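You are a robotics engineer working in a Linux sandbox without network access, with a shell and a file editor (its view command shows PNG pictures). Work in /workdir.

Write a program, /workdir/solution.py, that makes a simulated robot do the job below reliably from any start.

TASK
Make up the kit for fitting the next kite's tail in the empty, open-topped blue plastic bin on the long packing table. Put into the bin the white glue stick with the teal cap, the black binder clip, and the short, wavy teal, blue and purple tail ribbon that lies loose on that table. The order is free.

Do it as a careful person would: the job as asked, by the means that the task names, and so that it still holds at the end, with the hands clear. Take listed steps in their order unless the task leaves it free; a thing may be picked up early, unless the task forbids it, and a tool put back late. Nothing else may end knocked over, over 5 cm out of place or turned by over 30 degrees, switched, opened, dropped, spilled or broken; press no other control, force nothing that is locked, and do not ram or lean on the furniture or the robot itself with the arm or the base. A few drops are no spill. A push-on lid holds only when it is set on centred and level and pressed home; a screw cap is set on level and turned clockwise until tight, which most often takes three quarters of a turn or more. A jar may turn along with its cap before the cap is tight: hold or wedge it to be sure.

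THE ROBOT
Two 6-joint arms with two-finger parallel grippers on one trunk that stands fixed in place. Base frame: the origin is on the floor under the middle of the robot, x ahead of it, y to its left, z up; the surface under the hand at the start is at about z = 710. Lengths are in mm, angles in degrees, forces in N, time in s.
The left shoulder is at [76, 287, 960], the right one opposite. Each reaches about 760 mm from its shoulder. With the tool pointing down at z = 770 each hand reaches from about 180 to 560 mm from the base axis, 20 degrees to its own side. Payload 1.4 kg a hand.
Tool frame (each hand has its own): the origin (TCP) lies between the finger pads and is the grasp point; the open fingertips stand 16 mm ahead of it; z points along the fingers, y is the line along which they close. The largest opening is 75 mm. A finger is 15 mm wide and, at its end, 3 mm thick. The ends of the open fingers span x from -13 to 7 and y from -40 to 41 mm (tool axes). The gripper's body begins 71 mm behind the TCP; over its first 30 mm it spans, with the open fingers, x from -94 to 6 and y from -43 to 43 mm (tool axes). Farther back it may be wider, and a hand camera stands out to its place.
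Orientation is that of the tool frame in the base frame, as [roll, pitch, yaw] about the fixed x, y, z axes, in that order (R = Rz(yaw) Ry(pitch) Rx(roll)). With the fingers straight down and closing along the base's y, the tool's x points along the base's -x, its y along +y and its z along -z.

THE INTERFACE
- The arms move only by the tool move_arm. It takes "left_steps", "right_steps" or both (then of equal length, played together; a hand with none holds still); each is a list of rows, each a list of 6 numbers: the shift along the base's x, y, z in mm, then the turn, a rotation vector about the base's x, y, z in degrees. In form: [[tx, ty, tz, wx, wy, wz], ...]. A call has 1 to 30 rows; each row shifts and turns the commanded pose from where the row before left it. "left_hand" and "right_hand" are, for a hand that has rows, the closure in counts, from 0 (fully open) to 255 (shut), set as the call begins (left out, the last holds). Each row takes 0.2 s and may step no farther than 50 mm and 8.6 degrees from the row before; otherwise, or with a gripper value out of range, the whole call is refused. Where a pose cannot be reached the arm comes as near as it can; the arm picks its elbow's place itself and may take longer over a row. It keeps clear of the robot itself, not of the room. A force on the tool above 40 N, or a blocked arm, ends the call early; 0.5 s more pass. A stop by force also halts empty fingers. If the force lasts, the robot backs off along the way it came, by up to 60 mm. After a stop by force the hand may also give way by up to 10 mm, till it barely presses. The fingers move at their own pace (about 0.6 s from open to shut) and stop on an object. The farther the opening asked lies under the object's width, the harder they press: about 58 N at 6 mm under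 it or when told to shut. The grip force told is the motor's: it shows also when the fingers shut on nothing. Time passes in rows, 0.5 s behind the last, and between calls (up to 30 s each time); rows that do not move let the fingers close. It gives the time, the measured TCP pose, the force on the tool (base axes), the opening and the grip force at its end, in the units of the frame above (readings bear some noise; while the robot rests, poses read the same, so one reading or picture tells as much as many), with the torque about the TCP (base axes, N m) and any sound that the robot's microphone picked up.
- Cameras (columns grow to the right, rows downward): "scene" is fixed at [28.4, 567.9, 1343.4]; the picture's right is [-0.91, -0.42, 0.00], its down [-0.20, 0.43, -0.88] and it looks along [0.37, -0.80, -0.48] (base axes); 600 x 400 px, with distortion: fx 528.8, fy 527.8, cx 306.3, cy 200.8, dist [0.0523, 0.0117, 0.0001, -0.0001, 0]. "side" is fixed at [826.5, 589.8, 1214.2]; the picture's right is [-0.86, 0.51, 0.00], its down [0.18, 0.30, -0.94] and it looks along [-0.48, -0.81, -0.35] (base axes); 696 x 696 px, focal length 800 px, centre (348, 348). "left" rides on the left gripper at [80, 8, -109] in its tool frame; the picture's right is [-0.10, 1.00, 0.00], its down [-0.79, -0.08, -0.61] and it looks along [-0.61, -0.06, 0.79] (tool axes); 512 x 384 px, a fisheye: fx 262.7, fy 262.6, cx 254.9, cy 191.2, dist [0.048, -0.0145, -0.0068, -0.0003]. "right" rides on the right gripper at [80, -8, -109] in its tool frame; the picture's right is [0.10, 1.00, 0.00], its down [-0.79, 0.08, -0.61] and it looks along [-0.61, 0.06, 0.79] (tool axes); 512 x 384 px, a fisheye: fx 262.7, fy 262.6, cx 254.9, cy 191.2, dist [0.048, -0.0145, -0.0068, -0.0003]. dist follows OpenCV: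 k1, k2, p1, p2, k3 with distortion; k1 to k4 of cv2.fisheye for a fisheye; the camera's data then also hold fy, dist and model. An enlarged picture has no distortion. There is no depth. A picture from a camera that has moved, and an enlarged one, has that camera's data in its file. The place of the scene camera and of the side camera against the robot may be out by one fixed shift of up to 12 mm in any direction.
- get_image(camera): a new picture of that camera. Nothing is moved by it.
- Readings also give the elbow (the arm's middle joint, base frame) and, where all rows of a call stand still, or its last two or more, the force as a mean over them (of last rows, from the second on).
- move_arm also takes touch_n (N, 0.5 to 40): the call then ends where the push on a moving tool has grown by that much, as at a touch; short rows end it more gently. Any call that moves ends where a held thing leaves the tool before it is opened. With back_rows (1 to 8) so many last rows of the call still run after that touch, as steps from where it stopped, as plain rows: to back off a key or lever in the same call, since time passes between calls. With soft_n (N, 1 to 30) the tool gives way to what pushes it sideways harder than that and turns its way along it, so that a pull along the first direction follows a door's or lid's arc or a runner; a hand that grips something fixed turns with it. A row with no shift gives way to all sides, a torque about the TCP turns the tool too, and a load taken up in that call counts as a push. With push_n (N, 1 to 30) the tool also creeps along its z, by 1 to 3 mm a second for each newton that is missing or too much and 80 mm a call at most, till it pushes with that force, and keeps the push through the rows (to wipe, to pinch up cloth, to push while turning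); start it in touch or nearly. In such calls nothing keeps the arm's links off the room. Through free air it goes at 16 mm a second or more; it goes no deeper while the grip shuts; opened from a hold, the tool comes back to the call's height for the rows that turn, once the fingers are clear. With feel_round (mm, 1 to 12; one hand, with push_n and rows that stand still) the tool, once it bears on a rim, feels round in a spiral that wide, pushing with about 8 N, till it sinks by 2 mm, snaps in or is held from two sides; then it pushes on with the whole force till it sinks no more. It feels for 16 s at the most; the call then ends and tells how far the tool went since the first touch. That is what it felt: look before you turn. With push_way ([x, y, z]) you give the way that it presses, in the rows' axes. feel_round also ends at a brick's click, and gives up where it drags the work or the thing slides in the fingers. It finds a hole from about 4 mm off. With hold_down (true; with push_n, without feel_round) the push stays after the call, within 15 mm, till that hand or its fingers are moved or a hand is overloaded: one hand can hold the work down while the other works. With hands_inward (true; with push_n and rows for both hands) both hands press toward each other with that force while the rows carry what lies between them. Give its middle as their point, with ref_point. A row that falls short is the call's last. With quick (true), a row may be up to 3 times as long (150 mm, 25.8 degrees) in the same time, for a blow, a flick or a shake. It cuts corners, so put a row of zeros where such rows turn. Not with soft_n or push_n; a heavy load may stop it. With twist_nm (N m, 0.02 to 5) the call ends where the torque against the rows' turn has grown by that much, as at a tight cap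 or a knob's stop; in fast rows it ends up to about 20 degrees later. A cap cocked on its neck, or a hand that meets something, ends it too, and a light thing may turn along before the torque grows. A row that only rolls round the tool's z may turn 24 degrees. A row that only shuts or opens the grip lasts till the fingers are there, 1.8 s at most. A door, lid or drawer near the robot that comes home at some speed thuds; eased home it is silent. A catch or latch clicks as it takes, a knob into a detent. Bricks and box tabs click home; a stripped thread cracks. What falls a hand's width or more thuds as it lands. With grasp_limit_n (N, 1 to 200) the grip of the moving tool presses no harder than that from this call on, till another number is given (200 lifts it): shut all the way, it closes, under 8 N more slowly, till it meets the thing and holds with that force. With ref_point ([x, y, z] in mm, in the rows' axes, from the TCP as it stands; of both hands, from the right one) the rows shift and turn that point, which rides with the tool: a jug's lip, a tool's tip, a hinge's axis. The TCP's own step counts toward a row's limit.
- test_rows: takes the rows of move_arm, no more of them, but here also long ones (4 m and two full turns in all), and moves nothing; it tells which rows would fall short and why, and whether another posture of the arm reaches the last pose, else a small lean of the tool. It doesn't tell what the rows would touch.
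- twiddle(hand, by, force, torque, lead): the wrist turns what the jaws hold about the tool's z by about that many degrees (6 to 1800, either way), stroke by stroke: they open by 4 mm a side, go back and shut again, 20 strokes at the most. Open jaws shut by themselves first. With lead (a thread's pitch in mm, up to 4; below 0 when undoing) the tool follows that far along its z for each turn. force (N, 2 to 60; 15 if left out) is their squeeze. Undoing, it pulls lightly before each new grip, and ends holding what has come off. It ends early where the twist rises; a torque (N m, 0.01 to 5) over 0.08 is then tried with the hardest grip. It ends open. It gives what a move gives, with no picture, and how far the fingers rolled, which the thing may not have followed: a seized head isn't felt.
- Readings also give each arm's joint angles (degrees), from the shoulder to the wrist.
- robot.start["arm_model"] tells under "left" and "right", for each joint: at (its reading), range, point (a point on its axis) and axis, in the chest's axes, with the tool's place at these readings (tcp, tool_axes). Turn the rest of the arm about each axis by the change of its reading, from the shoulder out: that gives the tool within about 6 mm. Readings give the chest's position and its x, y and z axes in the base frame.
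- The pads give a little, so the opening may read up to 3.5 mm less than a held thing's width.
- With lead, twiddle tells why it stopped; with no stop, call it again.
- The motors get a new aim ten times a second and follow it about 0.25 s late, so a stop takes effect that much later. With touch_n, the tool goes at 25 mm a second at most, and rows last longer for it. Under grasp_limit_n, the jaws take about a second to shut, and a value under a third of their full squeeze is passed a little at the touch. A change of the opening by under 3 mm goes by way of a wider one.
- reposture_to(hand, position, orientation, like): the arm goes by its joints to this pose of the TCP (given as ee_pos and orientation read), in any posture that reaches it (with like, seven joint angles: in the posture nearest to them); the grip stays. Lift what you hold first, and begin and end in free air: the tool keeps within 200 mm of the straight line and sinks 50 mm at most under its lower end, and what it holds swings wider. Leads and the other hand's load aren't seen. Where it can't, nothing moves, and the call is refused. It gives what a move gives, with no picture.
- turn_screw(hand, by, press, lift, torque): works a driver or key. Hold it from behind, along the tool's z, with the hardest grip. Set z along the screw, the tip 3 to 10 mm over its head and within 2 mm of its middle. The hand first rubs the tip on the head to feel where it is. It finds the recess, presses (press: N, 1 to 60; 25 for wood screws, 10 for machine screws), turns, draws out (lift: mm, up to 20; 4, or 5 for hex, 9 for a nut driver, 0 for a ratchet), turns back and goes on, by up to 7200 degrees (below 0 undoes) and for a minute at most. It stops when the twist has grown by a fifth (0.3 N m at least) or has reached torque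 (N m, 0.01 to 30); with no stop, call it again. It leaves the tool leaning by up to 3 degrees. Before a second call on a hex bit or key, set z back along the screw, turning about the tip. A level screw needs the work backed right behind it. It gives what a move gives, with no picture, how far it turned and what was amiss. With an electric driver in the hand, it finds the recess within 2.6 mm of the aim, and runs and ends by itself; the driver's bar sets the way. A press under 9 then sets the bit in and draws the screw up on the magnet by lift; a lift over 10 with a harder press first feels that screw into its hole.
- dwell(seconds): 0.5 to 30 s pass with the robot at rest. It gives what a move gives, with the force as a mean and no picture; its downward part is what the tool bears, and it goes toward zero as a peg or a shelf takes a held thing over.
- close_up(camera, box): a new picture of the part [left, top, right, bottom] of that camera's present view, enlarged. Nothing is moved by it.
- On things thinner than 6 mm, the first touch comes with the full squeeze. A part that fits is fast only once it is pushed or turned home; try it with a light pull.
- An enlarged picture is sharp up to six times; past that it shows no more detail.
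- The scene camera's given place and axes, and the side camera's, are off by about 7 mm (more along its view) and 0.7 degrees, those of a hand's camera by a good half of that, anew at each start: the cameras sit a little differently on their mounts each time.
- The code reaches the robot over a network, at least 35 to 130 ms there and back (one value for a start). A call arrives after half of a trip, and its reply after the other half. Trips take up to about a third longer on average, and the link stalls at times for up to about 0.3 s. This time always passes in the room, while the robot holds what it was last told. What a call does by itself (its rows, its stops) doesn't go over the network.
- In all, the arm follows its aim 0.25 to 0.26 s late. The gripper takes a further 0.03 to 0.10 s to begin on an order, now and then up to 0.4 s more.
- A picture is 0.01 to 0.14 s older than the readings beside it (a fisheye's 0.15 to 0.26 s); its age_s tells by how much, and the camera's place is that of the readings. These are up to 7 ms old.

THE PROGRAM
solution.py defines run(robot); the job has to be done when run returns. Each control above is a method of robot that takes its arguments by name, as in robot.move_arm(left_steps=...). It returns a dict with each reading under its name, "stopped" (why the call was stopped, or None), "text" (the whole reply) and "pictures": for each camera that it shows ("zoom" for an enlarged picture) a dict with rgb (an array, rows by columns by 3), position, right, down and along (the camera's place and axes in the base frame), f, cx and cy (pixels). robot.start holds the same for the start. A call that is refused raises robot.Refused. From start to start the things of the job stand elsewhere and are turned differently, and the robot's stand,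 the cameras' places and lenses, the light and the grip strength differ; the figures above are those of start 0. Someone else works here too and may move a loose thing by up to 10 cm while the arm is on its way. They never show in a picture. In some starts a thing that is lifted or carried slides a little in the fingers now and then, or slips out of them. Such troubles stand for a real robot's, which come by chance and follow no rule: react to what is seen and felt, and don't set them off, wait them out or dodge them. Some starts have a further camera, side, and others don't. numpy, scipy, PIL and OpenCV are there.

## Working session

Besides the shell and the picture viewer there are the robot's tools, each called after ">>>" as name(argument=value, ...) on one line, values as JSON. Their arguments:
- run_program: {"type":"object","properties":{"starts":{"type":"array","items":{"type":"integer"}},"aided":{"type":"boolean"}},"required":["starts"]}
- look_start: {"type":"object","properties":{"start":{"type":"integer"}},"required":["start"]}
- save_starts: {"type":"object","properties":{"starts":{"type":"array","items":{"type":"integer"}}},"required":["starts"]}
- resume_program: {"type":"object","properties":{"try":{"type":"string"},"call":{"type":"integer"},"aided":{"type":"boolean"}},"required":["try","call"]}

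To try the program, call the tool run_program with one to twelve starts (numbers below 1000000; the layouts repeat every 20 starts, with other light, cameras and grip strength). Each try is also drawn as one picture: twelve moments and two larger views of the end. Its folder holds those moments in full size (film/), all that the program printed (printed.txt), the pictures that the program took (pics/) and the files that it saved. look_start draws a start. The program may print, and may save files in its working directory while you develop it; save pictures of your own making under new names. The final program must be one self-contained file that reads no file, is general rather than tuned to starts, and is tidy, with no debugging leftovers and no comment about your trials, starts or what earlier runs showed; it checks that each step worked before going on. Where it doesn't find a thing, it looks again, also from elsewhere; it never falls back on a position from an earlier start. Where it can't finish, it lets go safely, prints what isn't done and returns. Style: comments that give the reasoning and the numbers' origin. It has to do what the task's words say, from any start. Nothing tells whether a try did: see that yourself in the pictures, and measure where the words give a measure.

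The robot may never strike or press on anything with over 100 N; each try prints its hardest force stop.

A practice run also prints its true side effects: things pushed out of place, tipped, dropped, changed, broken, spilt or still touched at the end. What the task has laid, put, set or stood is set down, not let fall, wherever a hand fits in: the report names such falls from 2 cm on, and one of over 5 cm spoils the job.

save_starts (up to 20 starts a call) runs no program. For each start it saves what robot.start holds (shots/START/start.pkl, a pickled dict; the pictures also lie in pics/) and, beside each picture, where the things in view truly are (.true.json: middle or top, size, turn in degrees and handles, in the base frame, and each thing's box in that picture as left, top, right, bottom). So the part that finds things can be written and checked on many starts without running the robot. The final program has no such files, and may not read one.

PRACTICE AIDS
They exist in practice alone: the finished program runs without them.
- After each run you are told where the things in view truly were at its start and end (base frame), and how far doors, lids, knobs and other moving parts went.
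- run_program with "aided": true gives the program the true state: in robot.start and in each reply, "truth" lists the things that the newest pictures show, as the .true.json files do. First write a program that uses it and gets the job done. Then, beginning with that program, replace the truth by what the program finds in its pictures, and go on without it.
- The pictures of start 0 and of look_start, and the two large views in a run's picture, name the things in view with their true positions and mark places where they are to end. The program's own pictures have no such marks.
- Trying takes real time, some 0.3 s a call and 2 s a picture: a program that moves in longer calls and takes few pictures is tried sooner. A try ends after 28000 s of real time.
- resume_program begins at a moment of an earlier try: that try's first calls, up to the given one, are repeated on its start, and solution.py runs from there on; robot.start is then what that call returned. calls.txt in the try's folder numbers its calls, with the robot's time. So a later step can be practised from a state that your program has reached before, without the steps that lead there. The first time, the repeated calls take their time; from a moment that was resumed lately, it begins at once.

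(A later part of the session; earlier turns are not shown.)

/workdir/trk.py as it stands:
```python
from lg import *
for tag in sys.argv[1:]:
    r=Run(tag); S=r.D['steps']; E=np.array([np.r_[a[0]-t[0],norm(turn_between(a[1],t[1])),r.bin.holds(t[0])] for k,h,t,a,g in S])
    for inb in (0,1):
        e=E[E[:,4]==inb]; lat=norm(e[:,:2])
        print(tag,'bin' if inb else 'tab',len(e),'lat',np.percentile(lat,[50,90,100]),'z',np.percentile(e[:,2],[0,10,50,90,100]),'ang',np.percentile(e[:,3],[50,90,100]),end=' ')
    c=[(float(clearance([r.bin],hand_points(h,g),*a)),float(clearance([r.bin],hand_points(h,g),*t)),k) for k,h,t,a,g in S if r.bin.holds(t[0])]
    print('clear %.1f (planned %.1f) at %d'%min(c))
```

```bash
cd /workdir; python3 trk.py 22 24 32 35 38 28; for n in 22 32; do echo == $n; cut -c1-200 runs/012_start$n/notes.txt | awk '/no way was found/{c++} c<2'; done; grep -h "refit\|overlap\|closed\|down" runs/012_start{24,35,38,28}/notes.txt
```

```text
22 tab 146 lat [0.9 2.1 5.2] z [-9.5 -1.4  0.   1.4  7.2] ang [0.2 0.6 1.4] 22 bin 74 lat [1.1 2.3 6.4] z [-8.3 -2.6  0.7  4.  18.4] ang [0.3 0.8 2.3] clear 13.2 (planned 16.8) at 94
24 tab 91 lat [0.6 1.4 5. ] z [-8.  -1.5  0.1  1.5  3.2] ang [0.2 0.5 1.1] 24 bin 83 lat [1.  1.9 3.9] z [-10.   -3.   -0.1   3.5   5.9] ang [0.3 0.6 1.1] clear 7.8 (planned 10.0) at 73
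32 tab 112 lat [0.8 1.9 6.8] z [-8.6 -2.   0.1  1.6  2.8] ang [0.3 0.5 1.7] 32 bin 84 lat [1.  2.2 4.1] z [-7.8 -2.8  0.3  3.   5.1] ang [0.3 0.7 1. ] clear 14.2 (planned 16.9) at 129
35 tab 91 lat [0.9 2.  4.1] z [-6.4 -1.7  0.1  1.4  4. ] ang [0.2 0.5 1. ] 35 bin 90 lat [0.9 1.9 3.3] z [-10.1  -3.1   0.    2.9   5.9] ang [0.3 0.6 0.9] clear 11.0 (planned 13.9) at 78
38 tab 153 lat [0.9 2.7 4.6] z [-7.7 -3.3 -0.2  2.9 12.5] ang [0.3 0.8 1.4] 38 bin 90 lat [1.3 2.5 6.7] z [-11.5  -4.3   0.    4.4   7.3] ang [0.4 0.8 1.8] clear 14.6 (planned 17.1) at 96
28 tab 93 lat [0.8 1.7 3.9] z [-5.9 -1.4 -0.1  1.3  4.7] ang [0.2 0.5 0.8] 28 bin 89 lat [0.9 2.2 6.4] z [-8.8 -3.1  0.   2.3  4.7] ang [0.3 0.7 1.7] clear 17.1 (planned 18.1) at 79
== 22
[27|p12] calibration 0.31 {'right': 674, 'left': 963}
[27|p12] stock [538.7 -12.  710. ] 3.81 ('glue', [301.0, 3.0, 758.0]) ('bind', [242.0, -27.0, 717.0]) ('ribb', [354.0, 40.0, 714.0])
[27|p12] clip worth -99 22.00
[27|p12] plan ribbon right [339.  41. 726.][64. -0.  0.] 44 18.01 True [563. -55. 737.][ 93.  -1. -15.] 16.33
[46|p14] overlap 0.93 1.00
[46|p14] shift [0.5, -0.25, -0.0]
[53|p15] closed 1.40 [-1.6  1.4 -0.3]
[74|p16] bin [0.84] [0.85] [ 2.5 -1.4  0. ] 1.40
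[92|p16] down 1.40 [0.44, -0.28, -0.53]
[114|p17] packed ribbon [567.2 -55.2 721. ]
[115|p17] clip worth -99 22.00
[115|p17] plan glue stick right [299.  -1. 789.][60. 42.  0.] 62 8.70 False [308. 136. 789.][60. 42.  0.] 48.33
[129|p19] refit [0.51, 0.91] [0.54, 0.92] [1.3 1.1 0. ] [0.94, 0.47, 0.0] 0.00 -0.56
[129|p19] shift [0.94, 0.47, 0.0]
[134|p20] closed 23.40 [ 0.1 -0.2 -1.3]
[149|p21] bin [0.88] [0.9] [-2.  3.  0.] 23.40
[164|p21] down 23.40 [ 0.2  1.5 -0.9]
[180|p21] plan binder clip left [245. -27. 729.][  3. -20.   0.] 56 20.47 True [552.  33. 741.][-86.  -0.  19.] 17.45
[194|p23] refit [0.84] [0.89] [-1.2 -0.7  0. ] [-0.97, -0.78, 0.0] 5.32 -0.98
[194|p23] shift [-0.97, -0.78, 0.0]
[199|p24] closed 31.10 [-0.13, 0.05, -0.89]
[214|p25] bin [0.87] [0.89] [4.1 1.8 0. ] 31.10
[221|p25] PRINT Looking again: something holds the left hand back
[257|p37] stock [538.9 -11.1 710. ] 4.38 ('glue', [310.0, 143.0, 758.0])
[257|p37] plan glue stick right [308. 145. 791.][-50.  10.   0.] 62 55.09 True [476. -17. 796.][15. 10. -0.] 21.03
[271|p39] refit [0.79, 0.97] [0.92, 0.95] [ 1.6 -2.4  0. ] [ 1.1 -1.9  0. ] 0.00 -0.84
[271|p39] shift [ 1.1 -1.9  0. ]
[277|p40] closed 23.40 [0.5 0.4 3.9]
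[292|p41] bin [0.7] [0.71] [ 2.1 -1.9  0. ] 23.40
[305|p41] down 23.40 [-0.2  0.4 -2.3]
[322|p42] packed glue stick [477.3 -14.5 761.1]
[323|p42] PRINT Looking again: no way was found to take what is left
[353|p54] stock [538.8 -11.  710. ] 4.57
== 32
[27|p12] calibration 0.35 {'right': 1605, 'left': 1325}
[27|p12] stock [598.3  -8.6 710. ] 3.61 ('glue', [295.0, 13.0, 758.0]) ('bind', [437.0, -91.0, 717.0]) ('ribb', [413.0, 43.0, 714.0])
[27|p12] clip worth 16.35 16.35
[27|p12] plan binder clip left [435. -90. 733.][-132.  -10.    8.] 56 17.55 True [595.  37. 746.][-88.  -1.  29.] 15.48
[41|p14] refit [-0.97] [-0.97] [-4.1 -5.9  0. ] [-3.1 -4.6  0. ] 6.31 -0.94
[41|p14] PRINT Looking again: the binder clip is no longer where it was
[81|p26] stock [598.3  -9.  710. ] 3.87 ('glue', [295.0, 13.0, 758.0]) ('bind', [356.0, -73.0, 717.0]) ('ribb', [414.0, 42.0, 714.0])
[81|p26] clip worth 23.60 23.60
[81|p26] plan binder clip left [357. -68. 729.][-99.  20.   0.] 56 32.96 True [588.  32. 747.][-87.   2.  27.] 16.83
[95|p28] refit [0.05] [0.6] [-2.4 -7.5  0. ] [-1.8 -5.   0. ] 9.53 -0.72
[95|p28] shift [-1.8 -5.   0. ]
[101|p29] closed 30.70 [0.13, -0.87, -0.53]
[117|p30] bin [0.92] [0.92] [1.6 2.9 0. ] 30.70
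[129|p30] down 30.70 [-2.   1.8 -3.6]
[146|p31] packed binder clip [591.3  34.9 732. ]
[147|p31] plan ribbon right [395.  30. 726.][84. -0.  0.] 44 31.55 True [608. -52. 747.][ 94.   0. -26.] 17.51
[166|p33] overlap 0.94 0.87
[166|p33] shift [-0.81, 0.09, 0.0]
[173|p34] closed 1.50 [-0.4  1.7 -1.6]
[193|p35] bin [0.79] [0.8] [ 0.5 -4.3  0. ] 1.50
[210|p35] down 1.50 [0.4 1.2 0.7]
[232|p36] packed ribbon [615.2 -50.4 733.5]
[233|p36] plan glue stick right [293.  15. 790.][-50.  20.   0.] 62 21.49 True [535. -14. 795.][ 4. 20.  0.] 20.66
[247|p38] refit [0.89, 0.91] [0.89, 0.92] [0.26, 0.29, 0.0] [0.27, 0.29, 0.0] 0.00 -0.77
[247|p38] shift [0.27, 0.29, 0.0]
[252|p39] closed 23.10 [-0.6 -0.7 -1.7]
[267|p40] bin [0.83] [0.86] [ 3.4 -3.7  0. ] 23.10
[280|p40] down 23.10 [-1.1  0.  -4.3]
[297|p41] packed glue stick [537.6 -13.1 759.3]
[298|p41] cpu 75.81
[41|p14] refit [0.76] [0.83] [ 1.3 -1.   0. ] [0.93, -0.97, 0.0] 4.14 -0.81
[46|p15] closed 31.30 [-0.6, -0.19, -0.26]
[73|p16] down 31.00 [-1.5 -1.1 -2.8]
[110|p19] overlap 0.95 0.93
[117|p20] closed 1.70 [ 3.6  2.  -2. ]
[155|p21] down 1.70 [ 0.1 -0.6 -1.1]
[192|p24] refit [0.92, 0.91] [0.92, 0.93] [-1.   0.7  0. ] [-0.59, 0.38, 0.0] 0.00 -0.57
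[197|p25] closed 23.70 [-1.1 -1.2 -4.1]
[225|p26] down 23.60 [-0.7 -0.6 -3.6]
[41|p14] refit [0.31] [0.46] [ 6.2 -0.4  0. ] [ 2.5 -0.1  0. ] 5.09 -0.42
[47|p15] closed 30.70 [1.7 0.7 1.2]
[76|p16] down 30.80 [-0.9  0.3 -1.2]
[115|p19] overlap 0.87 0.96
[122|p20] closed 1.40 [-1.4  2.  -0.1]
[160|p21] down 1.40 [-2.2 -0.7 -4.1]
[196|p24] refit [0.78, 0.94] [0.89, 0.94] [ 1.1 -2.3  0. ] [ 0.7 -1.6  0. ] 0.00 -0.70
[201|p25] closed 23.50 [-0.2 -0.2 -1.5]
[229|p26] down 23.40 [-0.1  0.4 -2.9]
[46|p14] overlap 0.91 0.94
[56|p15] closed 1.30 [1.8 4.2 1.1]
[94|p16] down 1.30 [-0.3, -0.63, -0.42]
[132|p19] refit [0.77, 0.93] [0.83, 0.94] [0.7 1.8 0. ] [0.3 1.3 0. ] 0.00 -0.71
[138|p20] closed 23.40 [-0.15, -0.39, -0.5]
[168|p21] down 23.60 [1.3 3.3 2. ]
[199|p23] refit [0.75] [0.88] [-2.2  1.6  0. ] [-2.3  1.3  0. ] 1.16 -0.95
[204|p24] closed 31.00 [-2.4 -0.9 -0.4]
[231|p25] down 31.00 [-1.9 -1.1 -2.1]
[262|p28] refit [0.56, 0.69] [0.84, 0.92] [3.1 6.3 0. ] [1.9 4.7 0. ] 0.00 -0.78
[270|p29] closed 23.80 [1.  2.8 7.4]
[302|p30] down 23.30 [1.7 0.9 1.8]
[41|p14] refit [0.46] [0.95] [-4.6 -5.2  0. ] [-3.  -3.6  0. ] 1.71 -0.72
[47|p15] closed 31.00 [0.21, -0.84, -0.68]
[75|p16] down 31.00 [ 0.6 -0.8  1.2]
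[112|p19] overlap 0.94 0.87
[121|p20] closed 1.50 [0.7, -0.36, -0.75]
[160|p21] down 1.50 [ 3.4 -2.3  3.8]
[197|p24] refit [0.82, 0.91] [0.88, 0.92] [ 1.  -0.8  0. ] [0.77, -0.53, 0.0] 0.00 -0.76
[202|p25] closed 23.70 [-0.5 -0.6 -1.7]
[230|p26] down 23.60 [ 0.4  0.9 -1.7]
```

```bash
cd /workdir; ls; ls runs; cat build.sh; wc -l src/*; cat src/p0* src/p1* src/p2*
```

```text
__pycache__
binwire.py
build.sh
cal_0_100.pkl
cal_0_104.pkl
cal_0_108.pkl
cal_0_114.pkl
cal_1_100.pkl
cal_1_110.pkl
camlib.py
data.py
det_100.pkl
det_110.pkl
dev_tail.py
exp.py
feas.py
feas2.py
fitmodel.py
geo.py
keep_solution.py
kin.py
lag.py
lg.py
mont.py
o1.txt
o2.txt
par.sh
pics
runs
sfm.py
shots
sol.py
solution.py
src
start0
summ.py
t1.py
t10.py
t11.py
t12.py
t13.py
t14.py
t15.py
t16.py
t17.py
t18.py
t19.py
t2.py
t3.py
t4.py
t5.py
t6.py
t7.py
t8.py
t9.py
tile.py
trk.py
view
002_start0
003_start0
004_start10
004_start2
005_start0
006_start100
006_start101
006_start102
006_start103
006_start104
006_start105
006_start106
006_start107
006_start108
006_start109
007_start110
007_start111
007_start112
007_start113
007_start114
007_start115
007_start116
007_start117
007_start118
007_start119
009_start0
010_start0
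011_start0
011_start1
011_start2
011_start3
011_start4
011_start5
012_start22
012_start24
012_start28
012_start32
012_start35
012_start38
cd /workdir; cat src/p*.py > sol.py; cat sol.py dev_tail.py > solution.py
   16 src/p0_head.py
  226 src/p1_geometry.py
   70 src/p2_hand.py
  136 src/p3_calib.py
  412 src/p4_see.py
  304 src/p5_plan.py
  157 src/p6_motion.py
  224 src/p7_job.py
 1545 total
"""Put the binder clip, the tail ribbon and the glue stick into the blue bin.

The motors' readings are off by degrees, so the hand cameras first survey the
table and calibrate both arms from their own pictures. Each thing is then found
by fitting its shape to the pictures, looked at again from close by, picked up,
carried along a path checked against a model of the hand, and set down on the
bin's floor. The stick goes last because, standing in the bin, it would be in
the hand's way. Lengths are in mm, angles in degrees, forces in N.
"""
from itertools import combinations, product

import cv2
import numpy as np
from scipy.optimize import minimize
from scipy.spatial.transform import Rotation


# ------------------------------------------------------------------ geometry

TABLE = 710.0                       # height of the table top, from the task
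DOWN = np.diag([-1.0, 1.0, -1.0])   # fingers straight down, closing along y
UP = np.array([0.0, 0.0, 1.0])
HANDS = ('right', 'left')
SIDE = {'left': 1, 'right': -1}
OPEN = 75.0                         # widest opening
TIP = 16.0                          # fingertips ahead of the TCP


def turn(vector):
    """Rotation matrices of rotation vectors in degrees, of any leading shape."""
    vector = np.radians(np.asarray(vector, float))
    flat = Rotation.from_rotvec(vector.reshape(-1, 3)).as_matrix()
    return flat.reshape(vector.shape[:-1] + (3, 3))


def turn_between(R_from, R_to):
    return Rotation.from_matrix(R_to @ R_from.T).as_rotvec(degrees=True)


def about(axis, angle):
    return turn(np.multiply.outer(angle, np.eye(3)[axis]))


def attitude(yaw, pitch=0.0, roll=0.0):
    """Tool axes. At yaw 0 the camera is on the robot's side of the fingers;
    pitch points the fingers away from the camera's side and keeps both tips
    level; roll leans the hand along the closing line."""
    return about(2, yaw) @ about(1, -np.asarray(pitch)) @ about(0, roll) @ DOWN


def heading(yaw):
    return np.array([np.cos(np.radians(yaw)), np.sin(np.radians(yaw)), 0.0])


def bearing(vector):
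    return np.degrees(np.arctan2(vector[..., 1], vector[..., 0]))


def norm(vector):
    return np.sqrt(np.einsum('...i,...i', vector, vector))


def unit(vector):
    return vector / (norm(vector)[..., None] + 1e-12)


def apply(R, vector):
    return np.einsum('...ij,...j->...i', R, vector)


def squared_up(R):
    """The nearest true rotation to axes that were given rounded."""
    u, _, v = np.linalg.svd(R)
    return u @ v


def read_pose(reply, hand):
    angles = reply[hand + '_orientation']
    return (np.array(reply[hand + '_ee_pos'], float),
            Rotation.from_euler('xyz', angles, degrees=True).as_matrix())


class Arm:
    """Kinematics of one arm, and the errors between its read and true poses."""

    def __init__(self, start, hand):
        model = start['arm_model'][hand]
        real = [i for i, axis in enumerate(model['axis']) if norm(axis) > 0.5]
        chest = np.array(start['chest axes']).T
        origin = np.array(start['chest position'])
        self.at = np.array(model['at'])[real]
        self.range = np.array(model['range'])[real]
        self.points = np.array(model['point'])[real] @ chest.T + origin
        self.axes = unit(np.array(model['axis'])[real] @ chest.T)
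        self.tcp = chest @ model['tcp'] + origin
        self.tool = squared_up(chest @ np.array(model['tool_axes']).T)

        # The link lengths are taken from a posture with the upper arm upright,
        # the forearm ahead and the tool pointing down.
        p, R, joints, axes = self.chain(np.array([0.0, 0, 90, 90, 90, 0]))
        self.signs = np.sign([axes[0][2], axes[4][0], axes[5][2]])
        self.base = joints[0][:2]
        self.shoulder = np.array([joints[1][0] - joints[0][0], joints[1][2]])
        self.upper = norm((joints[2] - joints[1])[[0, 2]])
        ahead, up = (joints[3] - joints[2])[[0, 2]]
        self.fore = np.hypot(ahead, up)
        self.crank = np.degrees(np.arctan2(ahead, up))
        wrist = np.array([joints[5][0], joints[5][1], joints[4][2]])
        self.link = joints[3][2] - wrist[2]
        self.wrist_to_tcp = R.T @ (p - wrist)

        # Joint offsets (6), shift of the base (3), shift and turn of the
        # camera on its mount (3 + 3). calibrate() fills them in.
        self.errors = np.zeros(15)
        picture = start['pictures'][hand]
        p, R = read_pose(start, hand)
        axes = np.array([picture['right'], picture['down'], picture['along']]).T
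        self.mount = R.T @ (picture['position'] - p), R.T @ squared_up(axes)

    def chain(self, q):
        R, shift, joints, axes = np.eye(3), np.zeros(3), [], []
        for i, (point, axis) in enumerate(zip(self.points, self.axes)):
            joints.append(apply(R, point) + shift)
            axes.append(apply(R, axis))
            step = turn(np.multiply.outer(q[..., i] - self.at[i], axis))
            shift = apply(R, point - apply(step, point)) + shift
            R = R @ step
        return apply(R, self.tcp) + shift, R @ self.tool, joints, axes

    def forward(self, q):
        return self.chain(q)[:2]

    def inverse(self, p, R):
        """Elbow-up joint angles, and the degrees left to the nearest limit."""
        wrist = p - R @ self.wrist_to_tcp
        out = wrist[..., :2] - self.base
        swing = np.arctan2(out[..., 1], out[..., 0])
        local = about(2, -np.degrees(swing)) @ R
        x, z = local[..., 0], local[..., 2]
        lean = np.arctan2(z[..., 0], -z[..., 2])
        side = np.arcsin(np.clip(z[..., 1], -1, 1))
        ahead = x[..., 0] * np.cos(lean) + x[..., 2] * np.sin(lean)
        along = x[..., 0] * np.sin(lean) - x[..., 2] * np.cos(lean)
        spin = np.arctan2(along * np.sin(side) - x[..., 1] * np.cos(side), -ahead)
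        u = norm(out) - self.link * np.sin(lean) - self.shoulder[0]
        v = wrist[..., 2] + self.link * np.cos(lean) - self.shoulder[1]
        span = np.hypot(u, v)
        cosine = (span ** 2 - self.upper ** 2 - self.fore ** 2) / (2 * self.upper * self.fore)
        bend = np.arccos(np.clip(cosine, -1, 1))
        lift = np.degrees(np.arctan2(u, v) - np.arctan2(
            self.fore * np.sin(bend), self.upper + self.fore * np.cos(bend)))
        elbow = np.degrees(bend) - self.crank + 90
        q = np.stack([self.signs[0] * np.degrees(swing), lift, elbow,
                      180 - np.degrees(lean) - lift - elbow,
                      90 + self.signs[1] * np.degrees(side),
                      self.signs[2] * np.degrees(spin)], -1)
        margin = np.minimum(q - self.range[:, 0], self.range[:, 1] - q).min(-1)
        # Within 15 degrees of straight the elbow leaves no reach for corrections.
        straight = np.where(cosine < 1, np.degrees(bend), self.upper + self.fore - span)
        return q, np.minimum(margin, straight - 15)

    def true_pose(self, q, errors=None):
        errors = self.errors if errors is None else errors
        p, R = self.forward(q + errors[:6])
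        return p + errors[6:9], R

    def joints_for(self, p, R):
        """Joint readings at which the tool truly has this pose, and their margin."""
        q, margin = self.inverse(p - self.errors[6:9], R)
        q = q - self.errors[:6]
        within = np.minimum(q - self.range[:, 0], self.range[:, 1] - q).min(-1)
        return q, np.minimum(margin, within)

    def camera_on_tool(self, errors=None):
        errors = self.errors if errors is None else errors
        offset, axes = self.mount
        return offset + axes @ errors[9:12], turn(errors[12:15]) @ axes

    def camera_pose(self, q, errors=None):
        p, R = self.true_pose(q, errors)
        offset, axes = self.camera_on_tool(errors)
        return p + R @ offset, R @ axes


class View:
    """A picture of a hand's fisheye camera with the joint readings beside it."""

    def __init__(self, arm, hand, picture, reply):
        self.arm, self.hand = arm, hand
        self.rgb = np.asarray(picture['rgb'], np.uint8)
        self.focal = np.array([picture['f'], picture['fy']])
        self.centre = np.array([picture['cx'], picture['cy']])
        self.dist = picture['dist']
        self.q = arm.inverse(*read_pose(reply, hand))[0]
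        self.gap = reply[hand + '_finger_gap']
        self.evidence = {}
        self.place()

    def place(self):
        self.position, self.axes = self.arm.camera_pose(self.q)

    def stretch(self, angle):
        k, a = self.dist, angle * angle
        return 1 + a * (k[0] + a * (k[1] + a * (k[2] + a * k[3])))

    def pixels(self, local):
        """Pixels of points given in the camera's own axes."""
        aside = np.hypot(local[..., 0], local[..., 1]) + 1e-6
        angle = np.arctan2(aside, local[..., 2])
        # The lens's polynomial folds back beyond the picture's corners.
        radius = np.where(angle < 1.25, angle * self.stretch(angle), 5.0)
        return local[..., :2] * (radius / aside)[..., None] * self.focal + self.centre

    def project(self, points):
        return self.pixels((points - self.position) @ self.axes)

    def local_rays(self, pixels):
        plane = (pixels - self.centre) / self.focal
        angle = radius = norm(plane)
        for _ in range(6):
            angle = radius / self.stretch(angle)
        return np.concatenate([unit(plane) * np.sin(angle)[..., None],
                               np.cos(angle)[..., None]], -1)

    def rays(self, pixels):
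        return self.local_rays(pixels) @ self.axes.T

    def on_level(self, pixels, height):
        rays = self.rays(pixels)
        reach = (height - self.position[2]) / np.minimum(rays[..., 2], -1e-3)
        return self.position + rays * reach[..., None]

    def sample(self, image, points):
        """An image of this view, resampled at a 2-D array of points."""
        at = self.project(points).astype(np.float32)
        return cv2.remap(image, at[..., 0], at[..., 1], cv2.INTER_LINEAR)


def level_grid(x_range, y_range, height, step):
    x, y = np.meshgrid(np.arange(*x_range, step), np.arange(*y_range, step), indexing='ij')
    return np.stack([x, y, np.full(x.shape, height)], -1).astype(float)


# ---------------------------------------------------------------- hand model

# A finger as sections from its tip to its root, measured in the cameras'
# pictures: tool z, x of its slanted back edge, its thickness outside the pad.
FINGER = ((16, -7, 3), (-11, -32, 9), (-39, -58, 19), (-52, -77, 25), (-57, -94, 25),
          (-71, -94, 25))
FINGER_FRONT = 6.0


def outline(corners, step=9.0):
    """Points along a closed chain of corners."""
    corners = np.array(corners, float)
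    return np.vstack([np.linspace(a, b, int(norm(b - a) / step) + 1, endpoint=False)
                      for a, b in zip(corners, np.roll(corners, -1, axis=0))])


def ring(radius, height, count=12):
    angle = np.linspace(0, 2 * np.pi, count, endpoint=False)
    return np.stack([radius * np.cos(angle), radius * np.sin(angle), np.full(count, height)], -1)


def disc(radius):
    return cv2.getStructuringElement(cv2.MORPH_ELLIPSE, (2 * radius + 1, 2 * radius + 1))


def hand_points(hand, gap):
    """Points on the hand, its camera and its wrist, in tool axes."""
    parts = []
    for side in (-1, 1):
        back = [(x, side * (gap / 2 + out), z) for z, x, out in FINGER]
        front = [(FINGER_FRONT, y, z) for _, y, z in back[::-1]]
        parts += [outline(back + front),
                  np.linspace((-94, side * gap / 2, -57), (-94, side * (gap / 2 + 25), -57), 3)]
        parts += [np.linspace(a, b, int((b[0] - a[0]) / 17) + 2)[1:-1]
                  for a, b in zip(back[1:4], front[::-1][1:4])]
    # The rail that the fingers run on, from the task's figures.
    parts += [outline([(-94, -44, z), (6, -44, z), (6, 44, z), (-94, 44, z)], 12)
              for z in (-72, -88)]
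    # Its face is dotted so closely that the stick's top can't pass between the dots.
    parts.append(np.array(list(product(np.linspace(-77, -11, 5), (-26, -9, 9, 26), [-71]))))
    # The finger motor, then the wrist's two motors, all about the roll axis.
    parts += [ring(radius, z, 10) + (-44, 0, 0)
              for radius, z in ((30, -105), (30, -125), (36, -145), (44, -170), (44, -200))]
    parts.append(np.linspace((-88, -15, -110), (-88, 15, -110), 3))
    # The camera's rod and housing stand a little to one side.
    side = SIDE[hand]
    parts += [np.linspace((-15, side * y, -117), (78, side * y, -117), 14) for y in (3, 13)]
    parts += [outline([(74, side * y, -120), (93, side * y, -104), (109, side * y, -124),
                       (90, side * y, -139)], 13) for y in (-3, 21)]
    return np.vstack(parts)


def free_of_hand(view, margin):
    """Mask of the pixels that the view's own hand and the lens's rim leave free."""
    parts = [outline([(6, -44, -71), (6, 44, -71), (-94, 44, -71), (-94, -44, -71)]),
             outline([(6, -44, -71), (6, 44, -71), (6, 44, -110), (6, -44, -110)])]
    for side, sections in product((-1, 1), zip(FINGER, FINGER[1:])):
        parts.append(np.array([(x, side * (view.gap / 2 + out), z) for z, back, thick in sections
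                               for x in (back, FINGER_FRONT) for out in (0, thick)], float))
    offset, axes = view.arm.camera_on_tool()
    mask = np.zeros(view.rgb.shape[:2], np.uint8)
    for part in parts:
        corners = view.pixels((part - offset) @ axes)
        cv2.fillConvexPoly(mask, cv2.convexHull(corners.round().astype(np.int32)), 1)
    mask = 1 - cv2.dilate(mask, disc(margin))
    rows, columns = np.indices(mask.shape)
    mask[np.hypot(columns - view.centre[0], rows - view.centre[1]) > 280] = 0
    return mask
```

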